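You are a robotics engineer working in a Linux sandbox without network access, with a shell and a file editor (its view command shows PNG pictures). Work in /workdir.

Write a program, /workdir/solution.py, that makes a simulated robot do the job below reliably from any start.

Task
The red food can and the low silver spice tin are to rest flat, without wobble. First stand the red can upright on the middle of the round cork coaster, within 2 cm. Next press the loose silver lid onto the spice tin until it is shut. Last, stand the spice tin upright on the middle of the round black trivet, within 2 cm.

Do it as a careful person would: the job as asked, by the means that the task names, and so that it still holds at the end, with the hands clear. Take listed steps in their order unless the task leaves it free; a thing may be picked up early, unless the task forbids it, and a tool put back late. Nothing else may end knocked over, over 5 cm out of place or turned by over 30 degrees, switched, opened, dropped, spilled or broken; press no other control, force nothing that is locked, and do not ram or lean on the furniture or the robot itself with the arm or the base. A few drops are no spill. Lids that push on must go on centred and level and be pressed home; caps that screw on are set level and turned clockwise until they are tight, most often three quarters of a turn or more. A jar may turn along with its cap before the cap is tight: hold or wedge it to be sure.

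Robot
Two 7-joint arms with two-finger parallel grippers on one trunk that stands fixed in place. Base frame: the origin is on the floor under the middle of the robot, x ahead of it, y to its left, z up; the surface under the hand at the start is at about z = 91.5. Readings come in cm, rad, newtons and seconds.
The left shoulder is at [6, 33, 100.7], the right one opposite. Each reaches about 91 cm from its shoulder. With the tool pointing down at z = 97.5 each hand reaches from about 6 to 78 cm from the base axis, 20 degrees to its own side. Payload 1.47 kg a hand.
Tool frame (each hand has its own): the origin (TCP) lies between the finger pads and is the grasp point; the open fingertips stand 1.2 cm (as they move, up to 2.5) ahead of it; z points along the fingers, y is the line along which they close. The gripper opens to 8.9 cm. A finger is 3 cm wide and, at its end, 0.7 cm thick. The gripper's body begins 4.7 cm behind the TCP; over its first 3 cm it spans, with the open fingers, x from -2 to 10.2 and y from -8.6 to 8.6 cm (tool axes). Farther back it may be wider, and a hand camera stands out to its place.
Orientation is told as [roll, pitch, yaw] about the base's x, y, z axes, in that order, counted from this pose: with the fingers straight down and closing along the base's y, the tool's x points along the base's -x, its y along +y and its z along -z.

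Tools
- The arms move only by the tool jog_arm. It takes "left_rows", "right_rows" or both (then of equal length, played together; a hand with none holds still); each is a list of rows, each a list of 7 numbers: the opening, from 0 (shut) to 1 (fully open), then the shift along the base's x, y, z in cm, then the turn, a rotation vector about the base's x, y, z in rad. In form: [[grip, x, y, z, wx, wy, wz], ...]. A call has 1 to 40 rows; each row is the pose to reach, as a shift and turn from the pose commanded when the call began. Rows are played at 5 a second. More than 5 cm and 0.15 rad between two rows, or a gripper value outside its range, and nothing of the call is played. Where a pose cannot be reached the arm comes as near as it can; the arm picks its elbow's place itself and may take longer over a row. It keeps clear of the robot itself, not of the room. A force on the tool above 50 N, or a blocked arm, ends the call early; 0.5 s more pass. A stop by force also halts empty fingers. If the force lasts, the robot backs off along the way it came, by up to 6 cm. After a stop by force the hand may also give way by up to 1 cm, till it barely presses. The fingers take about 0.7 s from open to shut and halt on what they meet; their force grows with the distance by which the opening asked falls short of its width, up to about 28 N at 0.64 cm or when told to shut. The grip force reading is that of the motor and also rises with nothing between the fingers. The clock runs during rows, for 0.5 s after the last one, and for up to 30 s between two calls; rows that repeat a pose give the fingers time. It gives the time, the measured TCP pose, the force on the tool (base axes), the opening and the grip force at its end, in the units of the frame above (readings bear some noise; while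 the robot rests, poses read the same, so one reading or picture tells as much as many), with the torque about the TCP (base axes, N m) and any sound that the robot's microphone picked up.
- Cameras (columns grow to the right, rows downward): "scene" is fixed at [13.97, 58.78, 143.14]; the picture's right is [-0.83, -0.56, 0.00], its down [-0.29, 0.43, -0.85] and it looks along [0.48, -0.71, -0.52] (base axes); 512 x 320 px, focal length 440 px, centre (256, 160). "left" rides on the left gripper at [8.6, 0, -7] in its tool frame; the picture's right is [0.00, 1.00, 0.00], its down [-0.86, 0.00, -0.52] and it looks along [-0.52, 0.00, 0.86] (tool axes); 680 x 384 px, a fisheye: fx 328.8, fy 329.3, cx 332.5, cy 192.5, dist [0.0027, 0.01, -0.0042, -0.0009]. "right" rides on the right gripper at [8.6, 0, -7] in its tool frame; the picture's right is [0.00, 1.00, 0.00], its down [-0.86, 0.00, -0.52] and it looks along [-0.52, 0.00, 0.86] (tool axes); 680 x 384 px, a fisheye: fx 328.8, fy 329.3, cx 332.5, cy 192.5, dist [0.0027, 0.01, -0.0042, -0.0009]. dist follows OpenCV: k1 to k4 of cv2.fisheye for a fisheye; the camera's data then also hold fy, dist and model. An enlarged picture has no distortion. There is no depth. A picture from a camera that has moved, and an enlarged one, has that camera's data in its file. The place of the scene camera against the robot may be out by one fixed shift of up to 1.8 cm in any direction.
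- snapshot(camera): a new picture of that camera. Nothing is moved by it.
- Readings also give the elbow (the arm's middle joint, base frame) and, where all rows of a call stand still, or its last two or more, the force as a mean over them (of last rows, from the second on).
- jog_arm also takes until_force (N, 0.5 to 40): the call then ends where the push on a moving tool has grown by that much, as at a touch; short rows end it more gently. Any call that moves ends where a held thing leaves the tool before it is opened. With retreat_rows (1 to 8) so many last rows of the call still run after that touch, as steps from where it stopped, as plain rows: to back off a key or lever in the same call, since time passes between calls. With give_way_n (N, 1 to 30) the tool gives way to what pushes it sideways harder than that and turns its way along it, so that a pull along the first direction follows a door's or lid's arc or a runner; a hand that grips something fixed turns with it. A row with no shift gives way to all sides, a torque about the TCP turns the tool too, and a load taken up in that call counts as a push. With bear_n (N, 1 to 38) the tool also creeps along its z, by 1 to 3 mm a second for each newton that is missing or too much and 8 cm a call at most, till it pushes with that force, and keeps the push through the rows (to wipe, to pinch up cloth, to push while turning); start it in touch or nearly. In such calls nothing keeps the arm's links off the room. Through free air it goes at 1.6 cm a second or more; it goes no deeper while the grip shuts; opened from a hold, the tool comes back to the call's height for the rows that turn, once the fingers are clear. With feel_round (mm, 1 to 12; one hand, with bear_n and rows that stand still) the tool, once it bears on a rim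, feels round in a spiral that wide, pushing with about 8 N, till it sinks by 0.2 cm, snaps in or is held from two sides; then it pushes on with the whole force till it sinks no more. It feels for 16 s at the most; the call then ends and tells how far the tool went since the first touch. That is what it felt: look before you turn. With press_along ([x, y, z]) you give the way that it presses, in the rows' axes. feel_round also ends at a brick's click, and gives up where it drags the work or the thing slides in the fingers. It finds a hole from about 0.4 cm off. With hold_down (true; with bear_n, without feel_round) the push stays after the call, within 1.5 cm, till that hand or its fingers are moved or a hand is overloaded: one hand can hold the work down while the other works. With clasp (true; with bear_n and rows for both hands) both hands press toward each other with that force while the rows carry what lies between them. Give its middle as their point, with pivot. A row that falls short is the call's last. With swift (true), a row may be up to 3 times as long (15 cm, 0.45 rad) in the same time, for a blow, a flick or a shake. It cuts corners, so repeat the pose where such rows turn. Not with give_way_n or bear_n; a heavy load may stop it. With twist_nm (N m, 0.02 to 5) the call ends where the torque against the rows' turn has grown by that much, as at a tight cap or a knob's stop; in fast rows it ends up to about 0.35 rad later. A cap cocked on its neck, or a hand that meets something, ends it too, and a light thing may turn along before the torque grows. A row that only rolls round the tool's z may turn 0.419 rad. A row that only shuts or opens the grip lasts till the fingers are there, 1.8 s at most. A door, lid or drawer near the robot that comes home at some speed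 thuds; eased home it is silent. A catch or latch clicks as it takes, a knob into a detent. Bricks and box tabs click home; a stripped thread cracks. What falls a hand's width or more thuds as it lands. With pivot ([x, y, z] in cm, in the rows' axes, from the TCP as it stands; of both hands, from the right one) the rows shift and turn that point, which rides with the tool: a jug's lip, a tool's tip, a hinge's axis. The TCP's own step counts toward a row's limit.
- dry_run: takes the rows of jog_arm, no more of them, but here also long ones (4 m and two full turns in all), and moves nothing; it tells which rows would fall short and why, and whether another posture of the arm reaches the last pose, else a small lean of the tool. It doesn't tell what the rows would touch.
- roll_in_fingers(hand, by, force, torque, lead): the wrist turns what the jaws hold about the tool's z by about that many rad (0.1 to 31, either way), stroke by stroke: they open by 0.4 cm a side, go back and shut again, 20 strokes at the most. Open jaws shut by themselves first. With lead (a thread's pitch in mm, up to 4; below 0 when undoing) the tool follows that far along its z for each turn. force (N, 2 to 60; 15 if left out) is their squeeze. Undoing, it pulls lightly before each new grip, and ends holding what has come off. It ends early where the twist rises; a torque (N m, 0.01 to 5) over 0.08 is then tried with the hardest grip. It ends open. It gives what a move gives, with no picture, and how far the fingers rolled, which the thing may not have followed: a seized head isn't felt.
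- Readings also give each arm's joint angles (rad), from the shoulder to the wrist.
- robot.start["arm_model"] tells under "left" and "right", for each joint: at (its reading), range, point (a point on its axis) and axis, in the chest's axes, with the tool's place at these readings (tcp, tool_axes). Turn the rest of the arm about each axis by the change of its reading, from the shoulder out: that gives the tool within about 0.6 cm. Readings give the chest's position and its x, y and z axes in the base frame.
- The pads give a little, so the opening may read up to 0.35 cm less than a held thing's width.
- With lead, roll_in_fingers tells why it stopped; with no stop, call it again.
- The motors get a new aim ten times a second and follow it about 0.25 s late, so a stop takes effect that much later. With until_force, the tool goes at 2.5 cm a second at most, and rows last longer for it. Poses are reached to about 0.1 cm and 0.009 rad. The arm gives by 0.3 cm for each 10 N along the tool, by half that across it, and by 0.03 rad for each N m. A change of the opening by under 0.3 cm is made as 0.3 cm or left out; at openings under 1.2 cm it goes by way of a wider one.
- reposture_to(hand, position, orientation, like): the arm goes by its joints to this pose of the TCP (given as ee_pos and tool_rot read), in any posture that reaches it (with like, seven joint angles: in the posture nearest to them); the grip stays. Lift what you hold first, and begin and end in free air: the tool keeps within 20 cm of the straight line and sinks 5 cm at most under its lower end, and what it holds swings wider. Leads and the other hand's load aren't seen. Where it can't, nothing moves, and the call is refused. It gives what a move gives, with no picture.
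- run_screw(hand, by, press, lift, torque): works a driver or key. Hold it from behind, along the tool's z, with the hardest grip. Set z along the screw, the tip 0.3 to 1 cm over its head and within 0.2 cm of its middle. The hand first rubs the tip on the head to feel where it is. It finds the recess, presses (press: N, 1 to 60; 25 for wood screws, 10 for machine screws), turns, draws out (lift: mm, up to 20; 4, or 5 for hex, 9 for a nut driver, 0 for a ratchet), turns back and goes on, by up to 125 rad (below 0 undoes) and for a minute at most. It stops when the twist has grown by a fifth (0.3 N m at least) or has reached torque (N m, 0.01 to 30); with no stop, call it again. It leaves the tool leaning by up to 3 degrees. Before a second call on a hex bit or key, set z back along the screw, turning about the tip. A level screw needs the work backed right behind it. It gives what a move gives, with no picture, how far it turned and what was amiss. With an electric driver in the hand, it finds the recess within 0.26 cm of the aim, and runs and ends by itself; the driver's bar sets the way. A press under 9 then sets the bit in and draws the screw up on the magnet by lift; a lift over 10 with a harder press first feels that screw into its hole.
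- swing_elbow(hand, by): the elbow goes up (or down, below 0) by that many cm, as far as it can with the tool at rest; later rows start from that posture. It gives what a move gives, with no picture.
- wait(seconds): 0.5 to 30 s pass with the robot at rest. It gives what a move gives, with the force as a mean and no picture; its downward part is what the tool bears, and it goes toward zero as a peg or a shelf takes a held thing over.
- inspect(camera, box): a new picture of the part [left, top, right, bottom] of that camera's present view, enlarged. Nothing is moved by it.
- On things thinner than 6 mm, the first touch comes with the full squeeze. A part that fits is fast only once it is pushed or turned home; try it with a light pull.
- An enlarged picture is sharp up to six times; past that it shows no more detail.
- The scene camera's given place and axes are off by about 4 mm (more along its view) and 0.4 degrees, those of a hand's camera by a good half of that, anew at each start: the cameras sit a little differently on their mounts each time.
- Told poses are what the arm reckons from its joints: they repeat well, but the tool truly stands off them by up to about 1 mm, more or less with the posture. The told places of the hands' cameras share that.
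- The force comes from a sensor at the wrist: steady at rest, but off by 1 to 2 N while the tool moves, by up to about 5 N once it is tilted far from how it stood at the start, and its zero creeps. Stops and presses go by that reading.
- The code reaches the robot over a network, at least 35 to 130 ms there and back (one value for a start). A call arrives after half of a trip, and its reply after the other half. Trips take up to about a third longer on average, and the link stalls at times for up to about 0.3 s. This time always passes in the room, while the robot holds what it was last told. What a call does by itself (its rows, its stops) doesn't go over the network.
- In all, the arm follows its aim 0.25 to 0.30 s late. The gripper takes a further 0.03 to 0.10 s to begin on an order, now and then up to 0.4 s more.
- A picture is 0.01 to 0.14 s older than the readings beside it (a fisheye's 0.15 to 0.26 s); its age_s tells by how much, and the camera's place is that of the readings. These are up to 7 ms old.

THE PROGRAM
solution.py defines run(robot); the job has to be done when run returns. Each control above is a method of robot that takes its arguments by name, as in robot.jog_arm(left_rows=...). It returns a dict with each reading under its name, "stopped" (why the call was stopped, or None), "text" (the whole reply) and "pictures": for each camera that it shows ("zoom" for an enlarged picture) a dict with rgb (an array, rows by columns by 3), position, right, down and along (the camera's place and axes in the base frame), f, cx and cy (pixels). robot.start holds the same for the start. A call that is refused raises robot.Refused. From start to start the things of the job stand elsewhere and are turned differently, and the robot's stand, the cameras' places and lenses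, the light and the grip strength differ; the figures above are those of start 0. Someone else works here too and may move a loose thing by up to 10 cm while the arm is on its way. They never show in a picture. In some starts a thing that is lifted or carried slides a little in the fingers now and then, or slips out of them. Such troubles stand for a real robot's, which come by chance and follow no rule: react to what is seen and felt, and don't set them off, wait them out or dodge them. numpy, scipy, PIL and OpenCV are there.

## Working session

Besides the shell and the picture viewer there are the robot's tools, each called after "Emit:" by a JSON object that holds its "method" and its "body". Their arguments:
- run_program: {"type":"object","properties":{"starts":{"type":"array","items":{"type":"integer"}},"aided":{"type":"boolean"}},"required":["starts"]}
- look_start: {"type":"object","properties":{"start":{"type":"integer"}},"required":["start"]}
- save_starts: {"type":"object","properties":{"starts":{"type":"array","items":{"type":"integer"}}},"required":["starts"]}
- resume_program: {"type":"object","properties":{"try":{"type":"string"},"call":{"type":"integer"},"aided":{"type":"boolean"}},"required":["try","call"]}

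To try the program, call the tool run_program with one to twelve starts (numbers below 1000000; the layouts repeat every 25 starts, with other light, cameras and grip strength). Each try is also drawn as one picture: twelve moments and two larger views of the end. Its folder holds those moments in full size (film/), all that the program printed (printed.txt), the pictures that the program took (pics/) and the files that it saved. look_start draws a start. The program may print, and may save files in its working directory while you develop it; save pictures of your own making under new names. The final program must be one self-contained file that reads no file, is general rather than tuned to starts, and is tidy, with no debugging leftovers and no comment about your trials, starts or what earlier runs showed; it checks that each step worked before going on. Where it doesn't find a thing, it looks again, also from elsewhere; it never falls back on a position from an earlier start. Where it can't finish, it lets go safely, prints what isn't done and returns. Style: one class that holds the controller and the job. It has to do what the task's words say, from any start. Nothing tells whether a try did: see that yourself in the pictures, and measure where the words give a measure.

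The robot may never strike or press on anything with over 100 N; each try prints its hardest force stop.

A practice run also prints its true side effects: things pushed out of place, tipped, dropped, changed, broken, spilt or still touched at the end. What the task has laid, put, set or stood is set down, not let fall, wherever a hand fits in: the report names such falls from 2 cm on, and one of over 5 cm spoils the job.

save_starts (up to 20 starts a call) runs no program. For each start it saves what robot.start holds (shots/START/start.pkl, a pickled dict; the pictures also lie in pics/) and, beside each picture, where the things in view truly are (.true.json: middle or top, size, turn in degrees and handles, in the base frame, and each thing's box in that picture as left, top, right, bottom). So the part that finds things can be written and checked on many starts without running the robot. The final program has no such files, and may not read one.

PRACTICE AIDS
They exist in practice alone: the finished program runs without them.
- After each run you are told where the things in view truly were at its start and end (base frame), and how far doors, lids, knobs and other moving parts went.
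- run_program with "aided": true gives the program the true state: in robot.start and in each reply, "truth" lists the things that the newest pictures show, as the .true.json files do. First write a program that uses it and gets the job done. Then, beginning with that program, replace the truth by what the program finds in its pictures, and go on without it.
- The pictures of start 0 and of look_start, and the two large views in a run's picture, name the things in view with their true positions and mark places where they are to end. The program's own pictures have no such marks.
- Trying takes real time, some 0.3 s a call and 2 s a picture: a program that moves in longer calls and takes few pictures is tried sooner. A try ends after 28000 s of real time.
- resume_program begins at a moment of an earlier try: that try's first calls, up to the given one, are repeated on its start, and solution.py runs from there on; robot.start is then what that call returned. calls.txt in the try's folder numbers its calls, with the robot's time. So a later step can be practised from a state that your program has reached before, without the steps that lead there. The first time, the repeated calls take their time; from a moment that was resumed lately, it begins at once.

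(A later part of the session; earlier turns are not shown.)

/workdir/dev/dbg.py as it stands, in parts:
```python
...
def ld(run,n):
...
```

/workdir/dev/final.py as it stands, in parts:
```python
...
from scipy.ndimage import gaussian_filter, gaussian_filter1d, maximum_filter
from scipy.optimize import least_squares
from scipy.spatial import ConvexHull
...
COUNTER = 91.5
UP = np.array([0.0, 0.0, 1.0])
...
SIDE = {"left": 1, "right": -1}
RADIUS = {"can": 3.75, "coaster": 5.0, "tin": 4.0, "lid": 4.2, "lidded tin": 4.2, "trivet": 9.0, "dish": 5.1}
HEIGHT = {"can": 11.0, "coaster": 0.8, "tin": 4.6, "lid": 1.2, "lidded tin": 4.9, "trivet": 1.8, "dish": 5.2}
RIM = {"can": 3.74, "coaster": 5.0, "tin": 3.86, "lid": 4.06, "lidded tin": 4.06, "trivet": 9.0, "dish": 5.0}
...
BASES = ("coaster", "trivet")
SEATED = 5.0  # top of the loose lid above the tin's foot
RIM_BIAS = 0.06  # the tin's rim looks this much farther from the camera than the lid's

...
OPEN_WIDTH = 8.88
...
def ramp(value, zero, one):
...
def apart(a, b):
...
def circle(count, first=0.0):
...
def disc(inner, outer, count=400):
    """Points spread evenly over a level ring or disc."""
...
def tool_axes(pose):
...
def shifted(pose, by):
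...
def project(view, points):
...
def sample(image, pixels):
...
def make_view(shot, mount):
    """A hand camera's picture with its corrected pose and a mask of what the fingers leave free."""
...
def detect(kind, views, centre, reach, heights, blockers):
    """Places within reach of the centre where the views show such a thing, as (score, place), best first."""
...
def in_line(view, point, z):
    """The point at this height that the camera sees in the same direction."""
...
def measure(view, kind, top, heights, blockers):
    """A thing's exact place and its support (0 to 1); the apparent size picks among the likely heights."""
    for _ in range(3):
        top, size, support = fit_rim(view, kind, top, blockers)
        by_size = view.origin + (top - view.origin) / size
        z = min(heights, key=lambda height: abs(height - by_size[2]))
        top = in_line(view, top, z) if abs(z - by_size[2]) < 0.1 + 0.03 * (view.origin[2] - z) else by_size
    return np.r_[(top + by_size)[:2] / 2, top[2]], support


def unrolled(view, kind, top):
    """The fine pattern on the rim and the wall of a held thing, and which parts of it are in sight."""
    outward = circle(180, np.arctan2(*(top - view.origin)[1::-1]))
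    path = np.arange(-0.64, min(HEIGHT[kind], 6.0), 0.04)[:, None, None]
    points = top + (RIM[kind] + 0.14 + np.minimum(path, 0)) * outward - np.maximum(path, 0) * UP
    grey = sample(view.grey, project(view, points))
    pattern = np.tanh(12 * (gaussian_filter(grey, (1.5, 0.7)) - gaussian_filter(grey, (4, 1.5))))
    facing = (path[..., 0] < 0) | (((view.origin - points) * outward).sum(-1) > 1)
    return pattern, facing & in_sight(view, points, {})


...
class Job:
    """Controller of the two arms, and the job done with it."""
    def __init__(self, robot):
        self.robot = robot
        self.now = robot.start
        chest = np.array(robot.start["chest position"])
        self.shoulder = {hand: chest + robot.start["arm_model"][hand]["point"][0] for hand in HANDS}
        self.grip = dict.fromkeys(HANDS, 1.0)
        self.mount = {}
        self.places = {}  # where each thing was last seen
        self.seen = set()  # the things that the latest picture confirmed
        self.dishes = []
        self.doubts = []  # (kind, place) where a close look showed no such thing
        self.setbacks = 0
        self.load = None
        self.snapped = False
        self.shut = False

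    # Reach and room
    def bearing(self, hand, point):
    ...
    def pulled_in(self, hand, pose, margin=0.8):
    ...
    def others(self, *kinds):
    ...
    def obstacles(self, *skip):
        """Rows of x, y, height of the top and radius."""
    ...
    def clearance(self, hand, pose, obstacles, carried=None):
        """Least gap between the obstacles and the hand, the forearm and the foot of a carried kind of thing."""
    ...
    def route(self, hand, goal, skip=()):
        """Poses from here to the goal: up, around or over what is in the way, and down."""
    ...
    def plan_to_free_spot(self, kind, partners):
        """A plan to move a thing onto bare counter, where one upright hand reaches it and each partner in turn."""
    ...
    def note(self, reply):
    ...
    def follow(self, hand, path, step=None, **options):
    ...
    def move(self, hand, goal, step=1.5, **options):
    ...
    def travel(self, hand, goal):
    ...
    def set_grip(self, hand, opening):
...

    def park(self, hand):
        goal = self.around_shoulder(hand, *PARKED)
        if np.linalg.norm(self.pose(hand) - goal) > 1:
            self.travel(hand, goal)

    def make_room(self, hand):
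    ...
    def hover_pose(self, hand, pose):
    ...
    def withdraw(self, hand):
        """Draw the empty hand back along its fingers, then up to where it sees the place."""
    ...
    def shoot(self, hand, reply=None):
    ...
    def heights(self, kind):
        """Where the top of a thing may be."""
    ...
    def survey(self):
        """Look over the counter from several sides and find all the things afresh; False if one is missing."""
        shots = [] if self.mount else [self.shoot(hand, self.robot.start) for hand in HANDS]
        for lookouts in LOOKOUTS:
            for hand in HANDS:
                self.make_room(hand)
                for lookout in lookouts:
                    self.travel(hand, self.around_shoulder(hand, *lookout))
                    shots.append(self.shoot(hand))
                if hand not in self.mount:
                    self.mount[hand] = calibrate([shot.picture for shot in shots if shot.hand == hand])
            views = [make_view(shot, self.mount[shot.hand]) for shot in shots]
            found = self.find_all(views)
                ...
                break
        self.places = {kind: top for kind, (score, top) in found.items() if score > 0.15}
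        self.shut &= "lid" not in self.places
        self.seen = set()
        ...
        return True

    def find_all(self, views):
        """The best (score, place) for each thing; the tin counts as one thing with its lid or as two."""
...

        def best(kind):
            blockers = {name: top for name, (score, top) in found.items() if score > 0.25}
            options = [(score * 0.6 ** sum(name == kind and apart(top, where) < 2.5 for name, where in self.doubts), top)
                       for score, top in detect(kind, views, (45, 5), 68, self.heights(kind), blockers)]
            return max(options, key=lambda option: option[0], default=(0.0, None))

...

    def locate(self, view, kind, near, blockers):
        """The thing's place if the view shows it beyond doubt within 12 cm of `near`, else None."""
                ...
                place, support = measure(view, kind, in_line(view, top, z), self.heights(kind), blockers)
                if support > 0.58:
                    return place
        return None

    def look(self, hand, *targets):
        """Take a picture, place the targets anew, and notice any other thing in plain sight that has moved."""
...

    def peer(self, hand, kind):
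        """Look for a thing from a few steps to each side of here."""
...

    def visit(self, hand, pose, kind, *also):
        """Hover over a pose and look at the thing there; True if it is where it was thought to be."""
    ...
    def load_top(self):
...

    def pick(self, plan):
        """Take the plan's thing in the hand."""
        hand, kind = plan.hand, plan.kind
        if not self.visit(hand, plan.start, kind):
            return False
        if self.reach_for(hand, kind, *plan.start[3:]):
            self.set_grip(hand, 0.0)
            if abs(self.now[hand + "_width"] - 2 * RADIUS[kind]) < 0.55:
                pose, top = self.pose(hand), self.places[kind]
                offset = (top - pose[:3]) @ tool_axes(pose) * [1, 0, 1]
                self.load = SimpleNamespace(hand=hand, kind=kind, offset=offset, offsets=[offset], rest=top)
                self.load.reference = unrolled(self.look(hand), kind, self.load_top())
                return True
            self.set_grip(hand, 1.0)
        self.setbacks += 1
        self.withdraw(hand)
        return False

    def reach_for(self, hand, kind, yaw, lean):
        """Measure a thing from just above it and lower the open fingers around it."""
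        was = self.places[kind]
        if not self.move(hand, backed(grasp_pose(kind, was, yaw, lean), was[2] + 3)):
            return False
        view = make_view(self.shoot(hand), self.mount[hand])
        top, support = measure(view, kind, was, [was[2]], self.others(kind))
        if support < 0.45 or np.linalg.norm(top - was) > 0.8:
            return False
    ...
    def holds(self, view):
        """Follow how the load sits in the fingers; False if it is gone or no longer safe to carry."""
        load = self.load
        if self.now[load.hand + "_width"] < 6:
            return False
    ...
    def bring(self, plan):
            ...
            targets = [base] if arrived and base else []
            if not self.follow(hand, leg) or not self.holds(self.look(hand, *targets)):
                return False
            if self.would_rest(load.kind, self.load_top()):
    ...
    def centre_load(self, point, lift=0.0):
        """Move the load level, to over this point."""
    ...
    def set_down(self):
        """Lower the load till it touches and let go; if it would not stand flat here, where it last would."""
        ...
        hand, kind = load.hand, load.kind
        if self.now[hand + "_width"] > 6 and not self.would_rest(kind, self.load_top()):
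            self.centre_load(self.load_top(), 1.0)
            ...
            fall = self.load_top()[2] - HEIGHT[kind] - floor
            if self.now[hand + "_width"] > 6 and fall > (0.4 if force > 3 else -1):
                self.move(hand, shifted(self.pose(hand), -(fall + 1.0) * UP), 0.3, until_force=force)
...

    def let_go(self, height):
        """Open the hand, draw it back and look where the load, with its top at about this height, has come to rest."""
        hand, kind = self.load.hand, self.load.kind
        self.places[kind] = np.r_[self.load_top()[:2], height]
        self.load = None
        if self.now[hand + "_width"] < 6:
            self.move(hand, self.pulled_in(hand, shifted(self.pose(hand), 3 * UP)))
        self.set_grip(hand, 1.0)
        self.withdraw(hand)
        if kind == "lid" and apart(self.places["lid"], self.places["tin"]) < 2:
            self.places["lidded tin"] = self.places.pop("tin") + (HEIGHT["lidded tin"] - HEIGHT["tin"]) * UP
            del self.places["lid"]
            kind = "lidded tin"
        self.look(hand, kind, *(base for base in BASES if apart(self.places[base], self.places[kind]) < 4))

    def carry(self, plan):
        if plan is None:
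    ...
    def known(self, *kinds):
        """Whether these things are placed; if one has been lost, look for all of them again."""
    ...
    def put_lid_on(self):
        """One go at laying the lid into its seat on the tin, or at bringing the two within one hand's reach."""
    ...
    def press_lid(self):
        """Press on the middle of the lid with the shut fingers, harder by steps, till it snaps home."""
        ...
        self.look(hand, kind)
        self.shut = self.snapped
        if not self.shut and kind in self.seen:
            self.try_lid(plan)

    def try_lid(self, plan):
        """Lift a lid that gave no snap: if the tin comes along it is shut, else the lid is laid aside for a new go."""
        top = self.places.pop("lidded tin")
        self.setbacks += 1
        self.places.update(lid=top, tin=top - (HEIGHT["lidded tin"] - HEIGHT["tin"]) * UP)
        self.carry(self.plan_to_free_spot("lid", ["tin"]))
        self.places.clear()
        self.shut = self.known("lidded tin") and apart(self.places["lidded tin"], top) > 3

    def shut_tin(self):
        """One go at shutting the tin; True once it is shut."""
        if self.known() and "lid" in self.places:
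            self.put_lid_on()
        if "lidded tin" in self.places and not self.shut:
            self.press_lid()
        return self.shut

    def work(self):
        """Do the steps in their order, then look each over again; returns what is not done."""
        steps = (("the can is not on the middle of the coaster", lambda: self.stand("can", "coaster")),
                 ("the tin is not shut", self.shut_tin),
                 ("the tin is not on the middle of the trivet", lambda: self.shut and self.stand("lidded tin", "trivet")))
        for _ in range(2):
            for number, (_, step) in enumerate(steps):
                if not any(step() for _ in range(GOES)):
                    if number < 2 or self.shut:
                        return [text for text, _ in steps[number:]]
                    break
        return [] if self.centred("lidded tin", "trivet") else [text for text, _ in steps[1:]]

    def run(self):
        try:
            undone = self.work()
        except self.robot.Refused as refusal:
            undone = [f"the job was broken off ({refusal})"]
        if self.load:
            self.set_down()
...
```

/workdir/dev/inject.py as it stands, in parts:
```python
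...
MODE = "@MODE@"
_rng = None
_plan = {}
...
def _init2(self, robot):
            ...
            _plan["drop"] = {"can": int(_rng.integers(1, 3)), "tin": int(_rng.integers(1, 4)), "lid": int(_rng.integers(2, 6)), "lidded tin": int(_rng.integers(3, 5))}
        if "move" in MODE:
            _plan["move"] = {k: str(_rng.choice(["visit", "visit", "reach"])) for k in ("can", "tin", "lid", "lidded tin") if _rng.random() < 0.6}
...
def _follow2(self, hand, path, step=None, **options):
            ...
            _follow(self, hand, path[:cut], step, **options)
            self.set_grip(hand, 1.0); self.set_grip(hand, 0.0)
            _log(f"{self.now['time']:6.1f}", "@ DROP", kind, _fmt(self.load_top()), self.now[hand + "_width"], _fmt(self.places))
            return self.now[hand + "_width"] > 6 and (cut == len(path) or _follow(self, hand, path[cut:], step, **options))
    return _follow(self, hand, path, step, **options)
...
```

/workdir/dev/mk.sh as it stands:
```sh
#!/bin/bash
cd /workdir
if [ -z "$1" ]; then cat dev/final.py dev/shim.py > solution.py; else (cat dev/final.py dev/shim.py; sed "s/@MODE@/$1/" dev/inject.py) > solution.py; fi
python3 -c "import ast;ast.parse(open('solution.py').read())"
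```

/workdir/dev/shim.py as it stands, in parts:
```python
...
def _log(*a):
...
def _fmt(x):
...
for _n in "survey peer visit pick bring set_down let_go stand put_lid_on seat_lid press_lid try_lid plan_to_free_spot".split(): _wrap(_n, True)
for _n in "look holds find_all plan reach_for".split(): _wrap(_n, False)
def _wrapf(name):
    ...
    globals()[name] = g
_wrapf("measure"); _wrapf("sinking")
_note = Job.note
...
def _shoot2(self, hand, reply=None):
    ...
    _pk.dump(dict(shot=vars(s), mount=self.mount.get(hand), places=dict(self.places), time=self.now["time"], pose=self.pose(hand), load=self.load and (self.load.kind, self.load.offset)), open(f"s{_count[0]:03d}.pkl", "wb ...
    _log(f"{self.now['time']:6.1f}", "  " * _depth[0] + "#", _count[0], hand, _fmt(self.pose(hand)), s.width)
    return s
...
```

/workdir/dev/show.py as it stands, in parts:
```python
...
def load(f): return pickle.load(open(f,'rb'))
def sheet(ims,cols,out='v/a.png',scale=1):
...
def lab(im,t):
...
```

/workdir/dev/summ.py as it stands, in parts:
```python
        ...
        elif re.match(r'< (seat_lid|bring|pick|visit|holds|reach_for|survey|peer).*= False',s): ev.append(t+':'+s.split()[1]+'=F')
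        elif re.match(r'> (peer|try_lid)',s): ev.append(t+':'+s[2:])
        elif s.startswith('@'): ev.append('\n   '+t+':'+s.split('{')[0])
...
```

View /workdir/v/a.png

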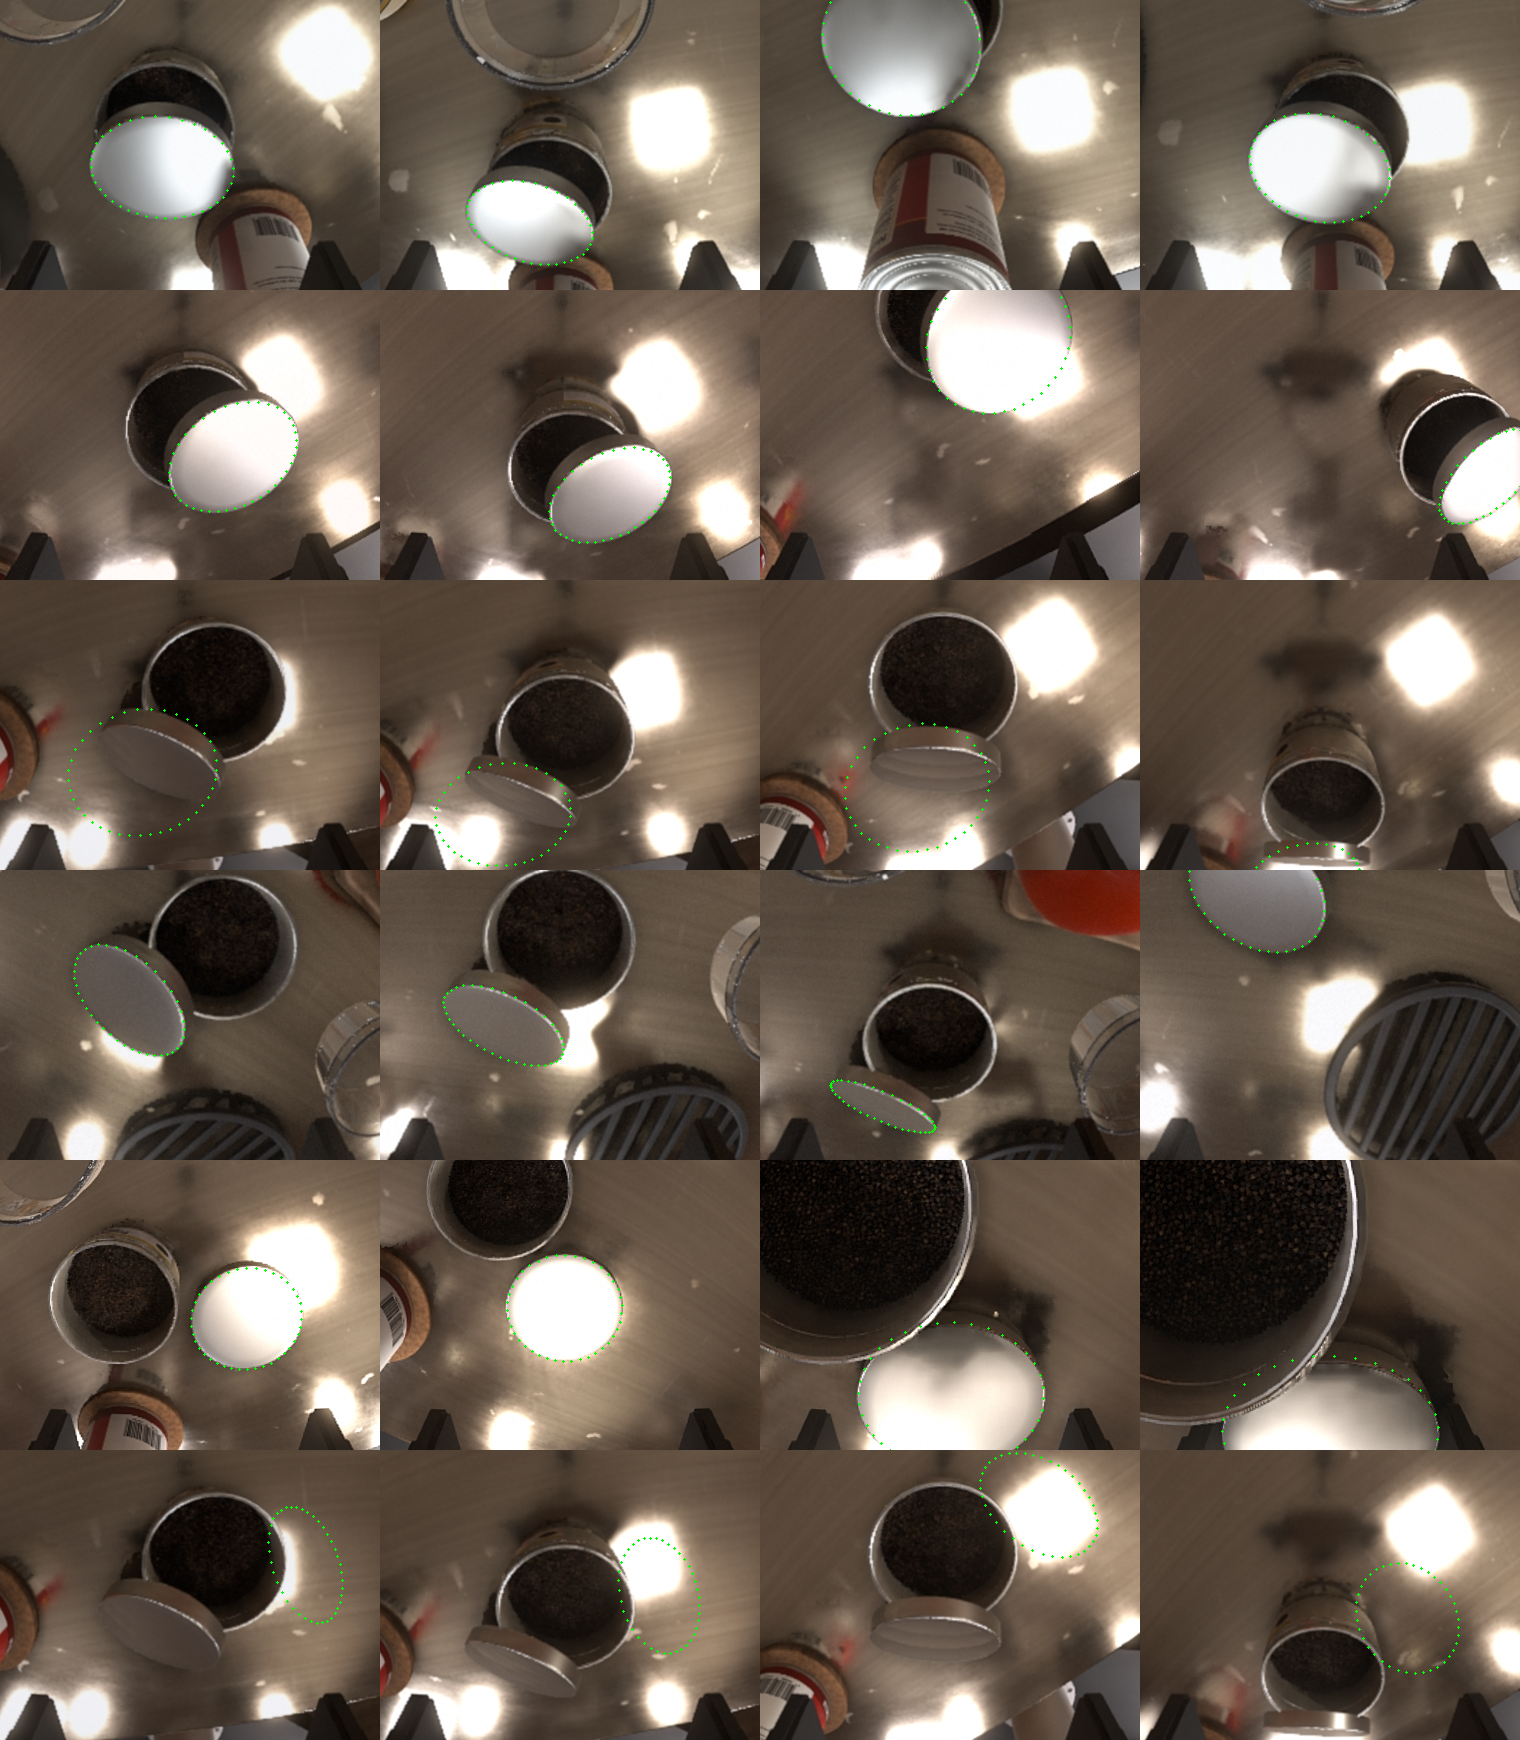

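```bash
cd /workdir && python3 - <<'E'
s=open('dev/final.py').read()
def rep(a,b,n=1):
    global s
    assert s.count(a)==n,(a,s.count(a))
    s=s.replace(a,b)
rep("from scipy.optimize import least_squares","from scipy.optimize import differential_evolution, least_squares")
rep('''def unrolled(view, kind, top):''','''def fit_slanted_lid(views, near):
    """A lid near this place that may lie at any slant: the middle of its top, its upward axis and its score."""
    rings = [(RIM["lid"] + out) * circle(32) for out in (-0.15, 0.15, 1.0)]
    points = np.vstack(rings + [disc(0, 0.85 * RIM["lid"], 32)])
    images = []
    for view in views:
        grey = cv2.GaussianBlur(view.grey, (0, 0), 1.0)
        warmth = cv2.GaussianBlur(view.colour @ np.float32([1, 0, -1]), (0, 0), 2.0)
        silver = ramp(warmth - np.median(warmth), -0.02, -0.1) * ramp(np.hypot(*np.gradient(grey)), 0.04, 0.02)
        images.append(np.float32(np.dstack([grey, silver * view.free, view.free])))

    def turns(guesses):
        return Rotation.from_rotvec(guesses[3:].T @ np.eye(3)[:2]).as_matrix()

    def misfit(guesses):
        at = guesses[:3].T[:, None] + points @ turns(guesses).transpose(0, 2, 1)
        values = np.array([sample(image, project(view, at)) for view, image in zip(views, images)])
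        inner, outer, around, inside = np.split(values, 4, axis=2)
        edge = np.tanh(5 * abs(inner[..., 0] - outer[..., 0])) * outer[..., 2]
        return (0.5 * around[..., 1] - inside[..., 1] - edge).mean((0, 2)) / 2

    bounds = [(middle - 8, middle + 8) for middle in near[:2]] + [(COUNTER + 1, COUNTER + 6)] + [(-1.2, 1.2)] * 2
    best = differential_evolution(misfit, bounds, popsize=80, maxiter=100, tol=0.001, polish=False,
                                  vectorized=True, updating="deferred")
    return best.x[:3], turns(best.x)[:, 2], -best.fun


def unrolled(view, kind, top):''')

# grip
rep('''    def park(self, hand):''','''    def gripping(self, hand):
        return self.now[hand + "_width"] > self.grip[hand] * OPEN_WIDTH + 0.2

    def park(self, hand):''')
a=s.index("    def pick(self, plan):"); b=s.index("    def reach_for(")
s=s[:a]+'''    def pick(self, plan):
        """Take the plan's thing in the hand."""
        if not self.visit(plan.hand, plan.start, plan.kind):
            return False
        if self.reach_for(plan.hand, plan.kind, *plan.start[3:]) and self.take_hold(plan.hand, plan.kind):
            return True
        self.back_off(plan.hand)
        return False

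    def take_hold(self, hand, kind):
        """Close the fingers just enough for a full grip, so that they stay clear of a thing that slips out."""
        self.set_grip(hand, (2 * RADIUS[kind] - 1.05) / OPEN_WIDTH)
        if abs(self.now[hand + "_width"] - 2 * RADIUS[kind]) > 0.55:
            return False
        pose, top = self.pose(hand), self.places[kind]
        offset = (top - pose[:3]) @ tool_axes(pose) * [1, 0, 1]
        self.load = SimpleNamespace(hand=hand, kind=kind, offset=offset, offsets=[offset], rest=top)
        self.load.reference = unrolled(self.look(hand), kind, self.load_top())
        return True

    def back_off(self, hand):
        self.setbacks += 1
        self.set_grip(hand, 1.0)
        self.withdraw(hand)

'''+s[b:]
rep('''        if self.now[load.hand + "_width"] < 6:''','''        if not self.gripping(load.hand):''')
rep('''if self.now[hand + "_width"] > 6 and not self.would_rest''','''if self.gripping(hand) and not self.would_rest''')
rep('''if self.now[hand + "_width"] > 6 and fall >''','''if self.gripping(hand) and fall >''')
rep('''            if not self.follow(hand, leg) or not self.holds(self.look(hand, *targets)):
''','''            care = {"until_force": 6} if targets else {}
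            if not self.follow(hand, leg, **care) or not self.holds(self.look(hand, *targets)):
''')
a=s.index("    def let_go(self, height):"); b=s.index("    def carry(self, plan):")
s=s[:a]+'''    def let_go(self, height):
        """Open the hand, draw it back and look where the load, its top at about this height, has come to rest."""
        hand, kind = self.load.hand, self.load.kind
        self.places[kind] = near = np.r_[self.load_top()[:2], height]
        self.load = None
        self.set_grip(hand, 1.0)
        self.withdraw(hand)
        view = self.look(hand, kind, *(base for base in BASES if apart(self.places[base], near) < 4))
        if kind == "lid" and kind not in self.seen:
            seated = self.locate(view, "lidded tin", np.r_[near[:2], self.places["tin"][2] + SEATED - HEIGHT["tin"]],
                                 self.others("lid", "tin"))
            self.askew = seated is None
            if not self.askew:
                self.places = {**self.others("lid", "tin"), "lidded tin": seated}

'''+s[b:]
rep('''        self.snapped = False
        self.shut = False
''','''        self.askew = False  # the lid lies neither flat nor properly on the tin
        self.snapped = False
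        self.shut = False
''')
a=s.index("        self.shut = self.snapped\n"); b=s.index("    def work(self):")
s=s[:a]+'''        self.shut = self.snapped
        if not self.shut:
            top = self.places.pop(kind)
            self.places.update(lid=top, tin=top - (HEIGHT[kind] - HEIGHT["tin"]) * UP)
            self.askew = True

    def lay_lid_flat(self):
        """Take up a lid that lies askew or gave no snap and lay it aside; if the tin comes along, it is shut."""
        self.askew = False
        self.setbacks += 1
        plan = self.plan_to_free_spot("lid", ["tin"])
        if plan is None:
            return
        hand, hover = plan.hand, self.hover_pose(plan.hand, plan.start)
        self.make_room(hand)
        views = []
        for goal in [hover, *self.side_steps(hand, hover, "lid")]:
            self.travel(hand, goal)
            views.append(make_view(self.shoot(hand), self.mount[hand]))
        top, axis, score = fit_slanted_lid(views, self.places["lid"])
        if score < 0.62:
            return
        self.places["lid"] = top
        yaws = np.arctan2(axis[1], axis[0]) + np.pi * np.arange(-3, 4) if axis[2] < 0.995 else plan.start[3:4]
        grasps = [np.r_[top + 0.5 * (UP - axis), yaw, 0.0] for yaw in yaws
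                  if abs(yaw - self.bearing(hand, top) - SIDE[hand] * np.pi) < 2.8]
        grasp = max(grasps, key=lambda pose: min(2, self.clearance(hand, pose, self.obstacles("lid", "tin")))
                    - 0.1 * abs(pose[3] - plan.start[3]))
        self.travel(hand, self.hover_pose(hand, grasp))
        self.move(hand, shifted(grasp, 6 * UP))
        unladen = self.felt_weight(hand)
        if not (self.move(hand, grasp, 0.5, until_force=3) and self.take_hold(hand, "lid")):
            self.back_off(hand)
            self.askew = True
            return
        lift = 2.0 + RADIUS["lid"] * np.hypot(*axis[:2])
        self.centre_load(top, lift)
        self.shut = self.felt_weight(hand) - unladen > TIN_WEIGHT / 2
        if self.shut:
            self.move(hand, shifted(grasp, -0.3 * UP), 0.3, until_force=3)
            self.let_go(top[2])
        else:
            self.load.rest = plan.spot + HEIGHT["lid"] * UP
            self.travel(hand, np.r_[plan.spot[:2], self.pose(hand)[2], plan.end[3], 0.0])
            self.set_down()

    def shut_tin(self):
        """One go at shutting the tin; True once it is shut."""
        if self.askew:
            self.lay_lid_flat()
        elif self.known() and "lid" in self.places:
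            self.put_lid_on()
        if "lidded tin" in self.places and not self.shut:
            self.press_lid()
        return self.shut

'''+s[b:]
rep('''    def gripping(self, hand):''','''    def felt_weight(self, hand):
        self.note(self.robot.wait(seconds=1.0))
        return -self.now[hand + "_wrist_force"][2]

    def gripping(self, hand):''')
rep('''RIM_BIAS =''','''TIN_WEIGHT = 1.0  # newtons
RIM_BIAS =''')
a=s.index("    def peer(self, hand, kind):"); b=s.index("    def visit(")
s=s[:a]+'''    def side_steps(self, hand, pose, kind):
        """Free poses around this one for a look at a thing from each side."""
        carried = self.load.kind if self.load else None
        steps = [self.pulled_in(hand, shifted(pose, step)) for step in 8 * circle(4, pose[3] + np.pi)[[0, 2, 1, 3]]]
        return [step for step in steps if self.clearance(hand, step, self.obstacles(kind, carried), carried) > 1]

    def peer(self, hand, kind):
        """Look for a thing from a few steps to each side of here."""
        for goal in self.side_steps(hand, self.pose(hand), kind):
            if not self.follow(hand, self.route(hand, goal, (kind,))):
                return False
            self.look(hand, kind)
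            if kind in self.seen:
                return True
        return False

'''+s[b:]
# priors
rep('''            options = [(score * 0.6 ** sum(name == kind and apart(top, where) < 2.5 for name, where in self.doubts), top)
                       for score, top in detect(kind, views, (45, 5), 68, self.heights(kind), blockers)]
''','''            options = [(score * self.credit(kind, top, blockers.get("can")), top)
                       for score, top in detect(kind, views, (45, 5), 68, self.heights(kind), blockers)]
''')
rep('''    def find_all(self, views):''','''    def credit(self, kind, top, can):
        """How far to trust a find: less out of reach, far from the can, or where a close look showed nothing."""
        flaws = sum(name == kind and apart(top, where) < 2.5 for name, where in self.doubts)
        flaws += min(apart(top, shoulder) for shoulder in self.shoulder.values()) > 83
        flaws += kind != "trivet" and can is not None and apart(top, can) > 46
        return 0.55 ** flaws

    def find_all(self, views):''')
rep("if score > 0.15}\n        self.shut","if score > 0.19}\n        self.shut")
rep('''                if support > 0.58:
''','''                if support > 0.58 and place[2] in self.heights(kind):
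''')
rep("    return np.r_[(top + by_size)[:2] / 2, top[2]], support","    return np.r_[(top + by_size)[:2] / 2, z if fits else by_size[2]], support")
rep('''        top = in_line(view, top, z) if abs(z - by_size[2]) < 0.1 + 0.03 * (view.origin[2] - z) else by_size
''','''        fits = abs(z - by_size[2]) < 0.1 + 0.03 * (view.origin[2] - z)
        top = in_line(view, top, z) if fits else by_size
''')
open('dev/final.py','w').write(s)

s=open('dev/shim.py').read()
s=s.replace("try_lid","lay_lid_flat").replace('plan reach_for"','plan reach_for felt_weight"').replace('_fmt(self.pose(hand)), s.width)','_fmt(self.pose(hand)), s.width, self.now[hand + "_wrist_force"])')
s=s.replace('_wrapf("measure")','_fs = fit_slanted_lid\ndef fit_slanted_lid(*a):\n    r = _fs(*a); _log("      ", "@ slanted", _fmt(r)); return r\n_wrapf("measure")')
open('dev/shim.py','w').write(s)
s=open('dev/inject.py').read()
s=s.replace("self.set_grip(hand, 1.0); self.set_grip(hand, 0.0)","g = self.grip[hand]; self.set_grip(hand, 1.0); self.set_grip(hand, g)").replace('return self.now[hand + "_width"] > 6 and','return self.gripping(hand) and')
s=s.replace('''        if "move" in MODE:''','''        if "lid" in MODE:
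            _plan["drop"] = {"lid": int(_rng.choice([4, 4, 5]))}
        if "deaf" in MODE:
            _plan["press"] = str(_rng.choice(["deaf", "weak"]))
        if "move" in MODE:''')
s+='''_stay = Job.stay
def _stay2(self, hand, rows, **options):
    if "bear_n" in options and _plan.get("press") == "weak": options["bear_n"] = 5
    r = _stay(self, hand, rows, **options)
    if "bear_n" in options and _plan.get("press") == "deaf": self.snapped = False
    return r
Job.stay = _stay2
_press = Job.press_lid
def _press2(self):
    _press(self)
    if "press" in _plan: _log("      ", "@ PRESS", _plan.pop("press"))
Job.press_lid = _press2
'''
open('dev/inject.py','w').write(s)
E
sed -i 's/(peer|try_lid)/(peer|lay_lid_flat)/; s/elif s.startswith(.@.)/elif s.startswith("< felt"): ev.append(s[2:])\n        &/' dev/summ.py; dev/mk.sh lid,deaf
```

```text
(no output)
```

Emit:
{"method": "run_program", "body": {"starts": [300,307,308,310,312,321], "aided": true}}

```text
start 300: the program ran to its end; ended at 530 s after 334 calls; force stops 0; side effects: none; picture: runs/015_start300/film.png
truly, at the start (base frame, cm): can of tomatoes middle [54.0, 17.7, 97.8], turned -90.0 degrees; cork coaster middle [53.0, 20.0, 91.9], turned -90.0 degrees; spice tin middle [65.0, 16.4, 93.8], turned 138.0 degrees; trivet middle [51.3, -42.9, 92.4], turned -160.0 degrees; spice tin lid middle [64.0, 3.0, 92.1], turned -90.0 degrees
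truly, at the end (base frame, cm): can of tomatoes middle [53.3, 20.1, 97.8], turned -88.0 degrees; cork coaster middle [53.0, 20.0, 91.9], turned -90.0 degrees; spice tin middle [65.0, 16.4, 93.8], turned 138.0 degrees; trivet middle [51.3, -42.9, 92.4], turned -160.0 degrees; spice tin lid middle [60.9, 17.5, 95.1], turned -108.0 degrees
truly, parts that move: linen drawer slides from 0 (shut) to 360 (open) mm: 0 at the start, 0 to 0 on the way, 0 at the end; utensil drawer slides from 0 (shut) to 360 (open) mm: 0 at the start, 0 to 0 on the way, 0 at the end; cookbook cover turns from 0 (shut) to 175 (open) degrees: 0 at the start, 0 to 0 on the way, 0 at the end
Not done: the tin is not shut; the tin is not on the middle of the trivet.

start 307: the program ran to its end; ended at 446 s after 305 calls; force stops 0; side effects: none; picture: runs/015_start307/film.png
truly, at the start (base frame, cm): can of tomatoes middle [54.0, 22.7, 97.8], turned -90.0 degrees; cork coaster middle [53.0, 25.0, 91.9], turned -90.0 degrees; spice tin middle [62.7, -7.5, 93.8], turned -38.0 degrees; trivet middle [52.6, -35.8, 92.4], turned 107.0 degrees; spice tin lid middle [64.0, 8.0, 92.1], turned -90.0 degrees
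truly, at the end (base frame, cm): can of tomatoes middle [53.3, 25.0, 97.8], turned -87.0 degrees; cork coaster middle [53.0, 25.0, 91.9], turned -90.0 degrees; spice tin middle [57.6, -2.7, 93.8], turned -32.0 degrees; trivet middle [52.6, -35.8, 92.4], turned 107.0 degrees
truly, parts that move: utensil drawer slides from 0 (shut) to 360 (open) mm: 0 at the start, 0 to 0 on the way, 0 at the end; linen drawer slides from 0 (shut) to 360 (open) mm: 0 at the start, 0 to 0 on the way, 0 at the end; cookbook cover turns from 0 (shut) to 175 (open) degrees: 0 at the start, 0 to 0 on the way, 0 at the end
Not done: the tin is not shut; the tin is not on the middle of the trivet.

start 308: the program ran to its end; ended at 539 s after 353 calls; force stops 0; side effects: none; picture: runs/015_start308/film.png
truly, at the start (base frame, cm): can of tomatoes middle [22.1, 61.3, 97.8], turned -45.0 degrees; cork coaster middle [19.8, 62.2, 91.9], turned -45.0 degrees; spice tin middle [32.4, 50.9, 93.8], turned -143.0 degrees; trivet middle [57.4, 16.9, 92.4], turned 160.0 degrees; cornbread middle [20.8, 97.5, 94.1]; cast-iron skillet middle [14.1, 102.8, 94.4], turned 142.0 degrees; utensil drawer middle [16.6, 74.3, 78.4], slid to 0.0 (shut 0.0, open 36.0); empty ramekin middle [41.3, 74.8, 94.1], turned -45.0 degrees; honey ramekin middle [38.6, 87.4, 94.1], turned -45.0 degrees; honey dipper middle [41.2, 89.2, 96.2], turned -47.0 degrees; spice tin lid middle [39.6, 58.0, 92.1], turned -45.0 degrees
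truly, at the end (base frame, cm): can of tomatoes middle [19.7, 62.3, 97.8], turned -38.0 degrees; cork coaster middle [19.8, 62.2, 91.9], turned -45.0 degrees; spice tin middle [32.2, 50.9, 93.8], turned -142.0 degrees; trivet middle [57.4, 16.9, 92.4], turned 160.0 degrees; spice tin lid middle [36.6, 53.9, 94.7], turned -42.0 degrees; empty ramekin middle [41.3, 74.8, 94.1], turned -45.0 degrees; empty ramekin middle [65.7, 51.6, 94.1], turned -45.0 degrees
truly, parts that move: utensil drawer slides from 0 (shut) to 360 (open) mm: 0 at the start, 0 to 0 on the way, 0 at the end; linen drawer slides from 0 (shut) to 360 (open) mm: 0 at the start, 0 to 0 on the way, 0 at the end; cookbook cover turns from 0 (shut) to 175 (open) degrees: 0 at the start, 0 to 0 on the way, 0 at the end
Not done: the tin is not shut; the tin is not on the middle of the trivet.

start 310: the program ran to its end; ended at 371 s after 286 calls; force stops 0; side effects: none; picture: runs/015_start310/film.png
truly, at the start (base frame, cm): can of tomatoes middle [39.0, 17.7, 97.8], turned -90.0 degrees; cork coaster middle [38.0, 20.0, 91.9], turned -90.0 degrees; spice tin middle [62.8, -5.2, 93.8], turned -158.0 degrees; trivet middle [44.5, -16.8, 92.4], turned 174.0 degrees; spice tin lid middle [49.0, 3.0, 92.1], turned -90.0 degrees; empty ramekin middle [63.0, -20.0, 94.1], turned -90.0 degrees; empty ramekin middle [62.1, 13.7, 94.1], turned -90.0 degrees; teaspoon middle [65.9, -30.7, 95.5], turned 56.0 degrees; mustard ramekin middle [64.4, -32.7, 94.1], turned -90.0 degrees
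truly, at the end (base frame, cm): can of tomatoes middle [38.3, 19.8, 97.8], turned -87.0 degrees; cork coaster middle [38.0, 20.0, 91.9], turned -90.0 degrees; spice tin middle [44.7, -17.1, 95.6], turned -160.0 degrees; trivet middle [44.5, -16.8, 92.4], turned 174.0 degrees; spice tin lid middle [44.8, -17.0, 97.6], turned -158.0 degrees; cornbread middle [63.7, 44.2, 94.1]; cast-iron skillet middle [62.7, 52.7, 94.4], turned 97.0 degrees; teaspoon middle [65.9, -30.7, 95.5], turned 56.0 degrees; mustard ramekin middle [64.4, -32.7, 94.1], turned -90.0 degrees; utensil drawer middle [44.3, 30.7, 78.4], slid to 0.0 (shut 0.0, open 36.0)
truly, parts that move: cookbook cover turns from 0 (shut) to 175 (open) degrees: 0 at the start, 0 to 0 on the way, 0 at the end; first chapters of the cookbook turns from 0 (shut) to 165 (open) degrees: 0 at the start, 0 to 0 on the way, 0 at the end; utensil drawer slides from 0 (shut) to 360 (open) mm: 0 at the start, 0 to 0 on the way, 0 at the end; linen drawer slides from 0 (shut) to 360 (open) mm: 0 at the start, 0 to 0 on the way, 0 at the end
Done.

start 312: the program ran to its end; ended at 370 s after 251 calls; force stops 0; side effects: none; picture: runs/015_start312/film.png
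truly, at the start (base frame, cm): can of tomatoes middle [49.0, 22.7, 97.8], turned -90.0 degrees; cork coaster middle [48.0, 25.0, 91.9], turned -90.0 degrees; spice tin middle [56.0, -2.6, 93.8], turned -172.0 degrees; trivet middle [53.8, -36.1, 92.4], turned -53.0 degrees; spice tin lid middle [59.0, 8.0, 92.1], turned -90.0 degrees; empty ramekin middle [72.1, 18.7, 94.1], turned -90.0 degrees
truly, at the end (base frame, cm): can of tomatoes middle [48.2, 25.0, 97.8], turned -88.0 degrees; cork coaster middle [48.0, 25.0, 91.9], turned -90.0 degrees; spice tin middle [54.1, -35.9, 95.6], turned 154.0 degrees; trivet middle [53.8, -36.1, 92.4], turned -53.0 degrees; spice tin lid middle [54.1, -36.0, 97.6], turned -132.0 degrees
truly, parts that move: utensil drawer slides from 0 (shut) to 360 (open) mm: 0 at the start, 0 to 0 on the way, 0 at the end; cookbook cover turns from 0 (shut) to 175 (open) degrees: 0 at the start, 0 to 0 on the way, 0 at the end; first chapters of the cookbook turns from 0 (shut) to 165 (open) degrees: 0 at the start, 0 to 0 on the way, 0 at the end; linen drawer slides from 0 (shut) to 360 (open) mm: 0 at the start, 0 to 0 on the way, 0 at the end
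Done.

start 321: the program ran to its end; ended at 331 s after 245 calls; force stops 0; side effects: none; picture: runs/015_start321/film.png
truly, at the start (base frame, cm): can of tomatoes middle [54.0, 17.7, 97.8], turned -90.0 degrees; cork coaster middle [53.0, 20.0, 91.9], turned -90.0 degrees; spice tin middle [67.8, -7.5, 93.8], turned -17.0 degrees; trivet middle [46.6, -4.6, 92.4], turned -19.0 degrees; spice tin lid middle [64.0, 3.0, 92.1], turned -90.0 degrees
truly, at the end (base frame, cm): can of tomatoes middle [53.1, 20.0, 97.8], turned -88.0 degrees; cork coaster middle [53.0, 20.0, 91.9], turned -90.0 degrees; spice tin middle [49.5, -12.5, 95.6], turned -14.0 degrees; trivet middle [49.2, -12.5, 92.4], turned -20.0 degrees; spice tin lid middle [49.5, -12.5, 97.6], turned -71.0 degrees
truly, parts that move: linen drawer slides from 0 (shut) to 360 (open) mm: 0 at the start, 0 to 0 on the way, 0 at the end; utensil drawer slides from 0 (shut) to 360 (open) mm: 0 at the start, 0 to 0 on the way, 0 at the end; cookbook cover turns from 0 (shut) to 175 (open) degrees: 0 at the start, 0 to 0 on the way, 0 at the end
Done.
```

```bash
cd /workdir && python3 dev/summ.py 015
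```

```text
015_start300 survey 6 11 (0.44, 'can') picks 3 snap 0 seat [] 
   105.0:@ DROP lid [62.15, 17.12, 98.32] 7.4  105.0:bring=F 109.0:lay_lid_flat 
   :@ slanted ([54.8, 18.38, 97.08],[0.32, 0.85, 0.42],0.42) 137.3:peer left lid 149.7:peer=F 149.7:visit=F 149.7:pick=F 
   :@ PRESS deaf 303.7:peer left lidded tin 316.3:peer=F 316.3:visit=F 379.5:survey=F 454.3:survey=F 530.1:survey=F
015_start307 survey 5 9 (0.39, 'coaster') picks 4 snap 0 seat [[]] 
   137.1:@ DROP lid [55.14, -1.09, 98.31] 7.4  137.1:seat_lid=F 140.9:lay_lid_flat 
   :@ slanted ([53.91, -0.0, 95.42],[-0.59, 0.56, 0.59],0.42) 161.7:peer left lid 173.1:peer=F 173.1:visit=F 173.1:pick=F 231.7:survey=F 301.9:survey=F 372.5:survey=F 445.5:survey=F
015_start308 survey 6 11 (0.43, 'coaster') picks 4 snap 0 seat [] 
   101.8:@ DROP lid [34.81, 53.82, 98.29] 7.39  101.8:bring=F 105.8:lay_lid_flat 
   :@ slanted ([31.12, 48.86, 92.78],[-0.36, -0.49, 0.79],0.33) 127.8:peer left lid 140.1:peer=F 140.1:visit=F 140.1:pick=F 222.5:peer left lid 234.9:peer=F 234.9:visit=F 234.9:pick=F 297.9:survey=F 371.1:survey=F 464.8:peer left lidded tin 477.2:peer=F 477.2:visit=F 
   :@ PRESS deaf 538.6:survey=F
015_start310 survey 1 1 (0.48, 'can') picks 6 snap 1 seat [[96.93], [97.72, 97.4], [97.74, 96.96]] 
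   100.2:@ DROP lid [50.93, 0.97, 98.37] 7.4  100.2:bring=F 
   :@ PRESS weak 163.2:lay_lid_flat 
   :@ slanted ([62.65, -5.25, 96.46],[-0.01, 0.02, 1.0],0.85) felt_weight right = -0.10 felt_weight right = -0.00 237.2:seat_lid=F
015_start312 survey 1 1 (0.33, 'coaster') picks 4 snap 1 seat [[96.98]] 
   100.2:@ DROP lid [57.53, 6.04, 98.34] 7.41  100.2:bring=F 
   :@ PRESS deaf 181.4:lay_lid_flat 
   :@ slanted ([55.81, -2.4, 96.35],[-0.03, -0.02, 1.0],0.87) felt_weight right = 0.10 felt_weight right = 0.60 257.3:lay_lid_flat 
   :@ slanted ([52.36, 10.29, 96.24],[-0.02, -0.04, 1.0],0.83) felt_weight left = -0.10 felt_weight left = 0.90
015_start321 survey 1 1 (0.37, 'can') picks 5 snap 1 seat [[96.95], [96.96]] 
   105.4:@ DROP lid [63.84, -0.84, 98.34] 7.39  105.4:bring=F 
   :@ PRESS weak 171.3:lay_lid_flat 
   :@ slanted ([67.72, -7.41, 96.47],[-0.02, -0.01, 1.0],0.72) felt_weight right = 0.30 felt_weight right = 0.20
```

```bash
cd /workdir && grep -E "trivet:|> (stand|put_lid|press_lid|lay_lid|pick|peer)" runs/015_start321/log.txt | sed 's/  */ /g; s/{cost.* kind=/ /; s/ spot.*//; s/< find_all.*//; s/ dishes.*//' | cut -c1-140 | grep -v "^ *[0-9.]* $"; python3 - <<'E'
import sys; sys.path.insert(0,'dev')
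from dbg import *
import re
ims=[]
for run,t0 in (('015_start300',109.5),('015_start307',141),('015_start308',106)):
    L=open(f'runs/{run}/log.txt').read()
    ns=[int(m[2]) for m in re.finditer(r'([\d.]+) +# (\d+)',L) if t0<float(m[1])]
    ims+=[lab(ld(run,n)['bgr'][:300,130:550],run[-3:]+' '+str(n)) for n in ns[:4]]
sheet(ims,4,scale=0.9)
E
```

```text
 0.0 > stand can coaster
 34.0 < survey = True {can:[54.25, 17.75, 103.3] tin:[68.0, -7.5, 96.1] lid:[63.8, 3.05, 92.7] coaster:[52.75, 20.0, 92.3] trivet:[47.0, -4.
 46.4 < look left coaster can = view {trivet:[47.0, -4.5, 93.3] coaster:[53.0, 20.0, 92.3] can:[53.98, 17.64, 103.3]}
 46.4 > pick  can
 48.8 < look left can = view {trivet:[47.0, -4.5, 93.3] can:[53.98, 17.64, 103.3]}
 60.6 < look left = view {trivet:[47.0, -4.5, 93.3]}
 72.0 < look left can coaster = view {trivet:[47.0, -4.5, 93.3] coaster:[53.0, 20.0, 92.3] can:[53.04, 20.0, 103.3]}
 72.0 > put_lid_on
 80.8 < look right tin = view {lid:[63.8, 3.05, 92.7] tin:[67.74, -7.49, 96.1] trivet:[47.0, -4.5, 93.3]}
 80.8 > pick  lid
 84.8 < look right lid = view {lid:[63.95, 3.07, 92.7] trivet:[47.0, -4.5, 93.3]}
 105.4 @ DROP lid [63.84, -0.84, 98.34] 7.39 {can:[53.04, 20.0, 103.3] tin:[67.74, -7.49, 96.1] lid:[63.97, 3.05, 98.27] coaster:[53.0, 20.0
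 109.7 < look right lid = view {lid:[62.93, 0.75, 92.7] tin:[67.74, -7.49, 96.1] trivet:[47.0, -4.5, 93.3]}
 109.7 > put_lid_on
 113.1 > pick  lid
 116.9 < look right lid = view {lid:[62.98, 0.7, 92.7] trivet:[47.0, -4.5, 93.3]}
 150.2 < look right lid = view {trivet:[47.0, -4.5, 93.3]}
 150.2 > press_lid
 171.3 < look right lidded tin = view {trivet:[47.0, -4.5, 93.3] lidded tin:[67.78, -7.37, 96.4]}
 171.3 > lay_lid_flat
 212.1 < look right lid = view {lid:[56.11, 7.66, 92.7] tin:[67.78, -7.37, 96.1] trivet:[47.0, -4.5, 93.3]}
 212.1 > put_lid_on
 216.3 < look right tin = view {trivet:[47.0, -4.5, 93.3] tin:[67.79, -7.44, 96.1]}
 216.3 > pick  lid
 220.9 < look right lid = view {lid:[56.09, 7.65, 92.7] tin:[67.79, -7.44, 96.1] trivet:[47.0, -4.5, 93.3]}
 256.5 < look right lid = view {trivet:[48.75, -12.5, 93.3]}
 256.5 > press_lid
 259.1 < look right lidded tin = view {trivet:[48.75, -12.5, 93.3] lidded tin:[67.87, -7.36, 96.4]}
 274.6 < look right lidded tin = view {trivet:[48.75, -12.5, 93.3] lidded tin:[67.94, -7.35, 96.4]}
 274.6 > stand lidded tin trivet
 277.8 < look right trivet = view {trivet:[49.5, -12.5, 93.3]}
 277.8 > pick  lidded tin
 281.1 < look right lidded tin = view {trivet:[49.5, -12.5, 93.3] lidded tin:[67.94, -7.36, 96.4]}
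 305.2 < look right trivet = view {trivet:[49.5, -12.5, 93.3]}
 313.3 < look right lidded tin trivet = view {trivet:[49.5, -12.5, 93.3] lidded tin:[49.61, -12.46, 98.2]}
 313.3 > stand can coaster
 321.6 > stand lidded tin trivet
 326.0 < look left trivet lidded tin = view {trivet:[49.25, -12.25, 93.3] lidded tin:[49.52, -12.46, 98.2]}
```

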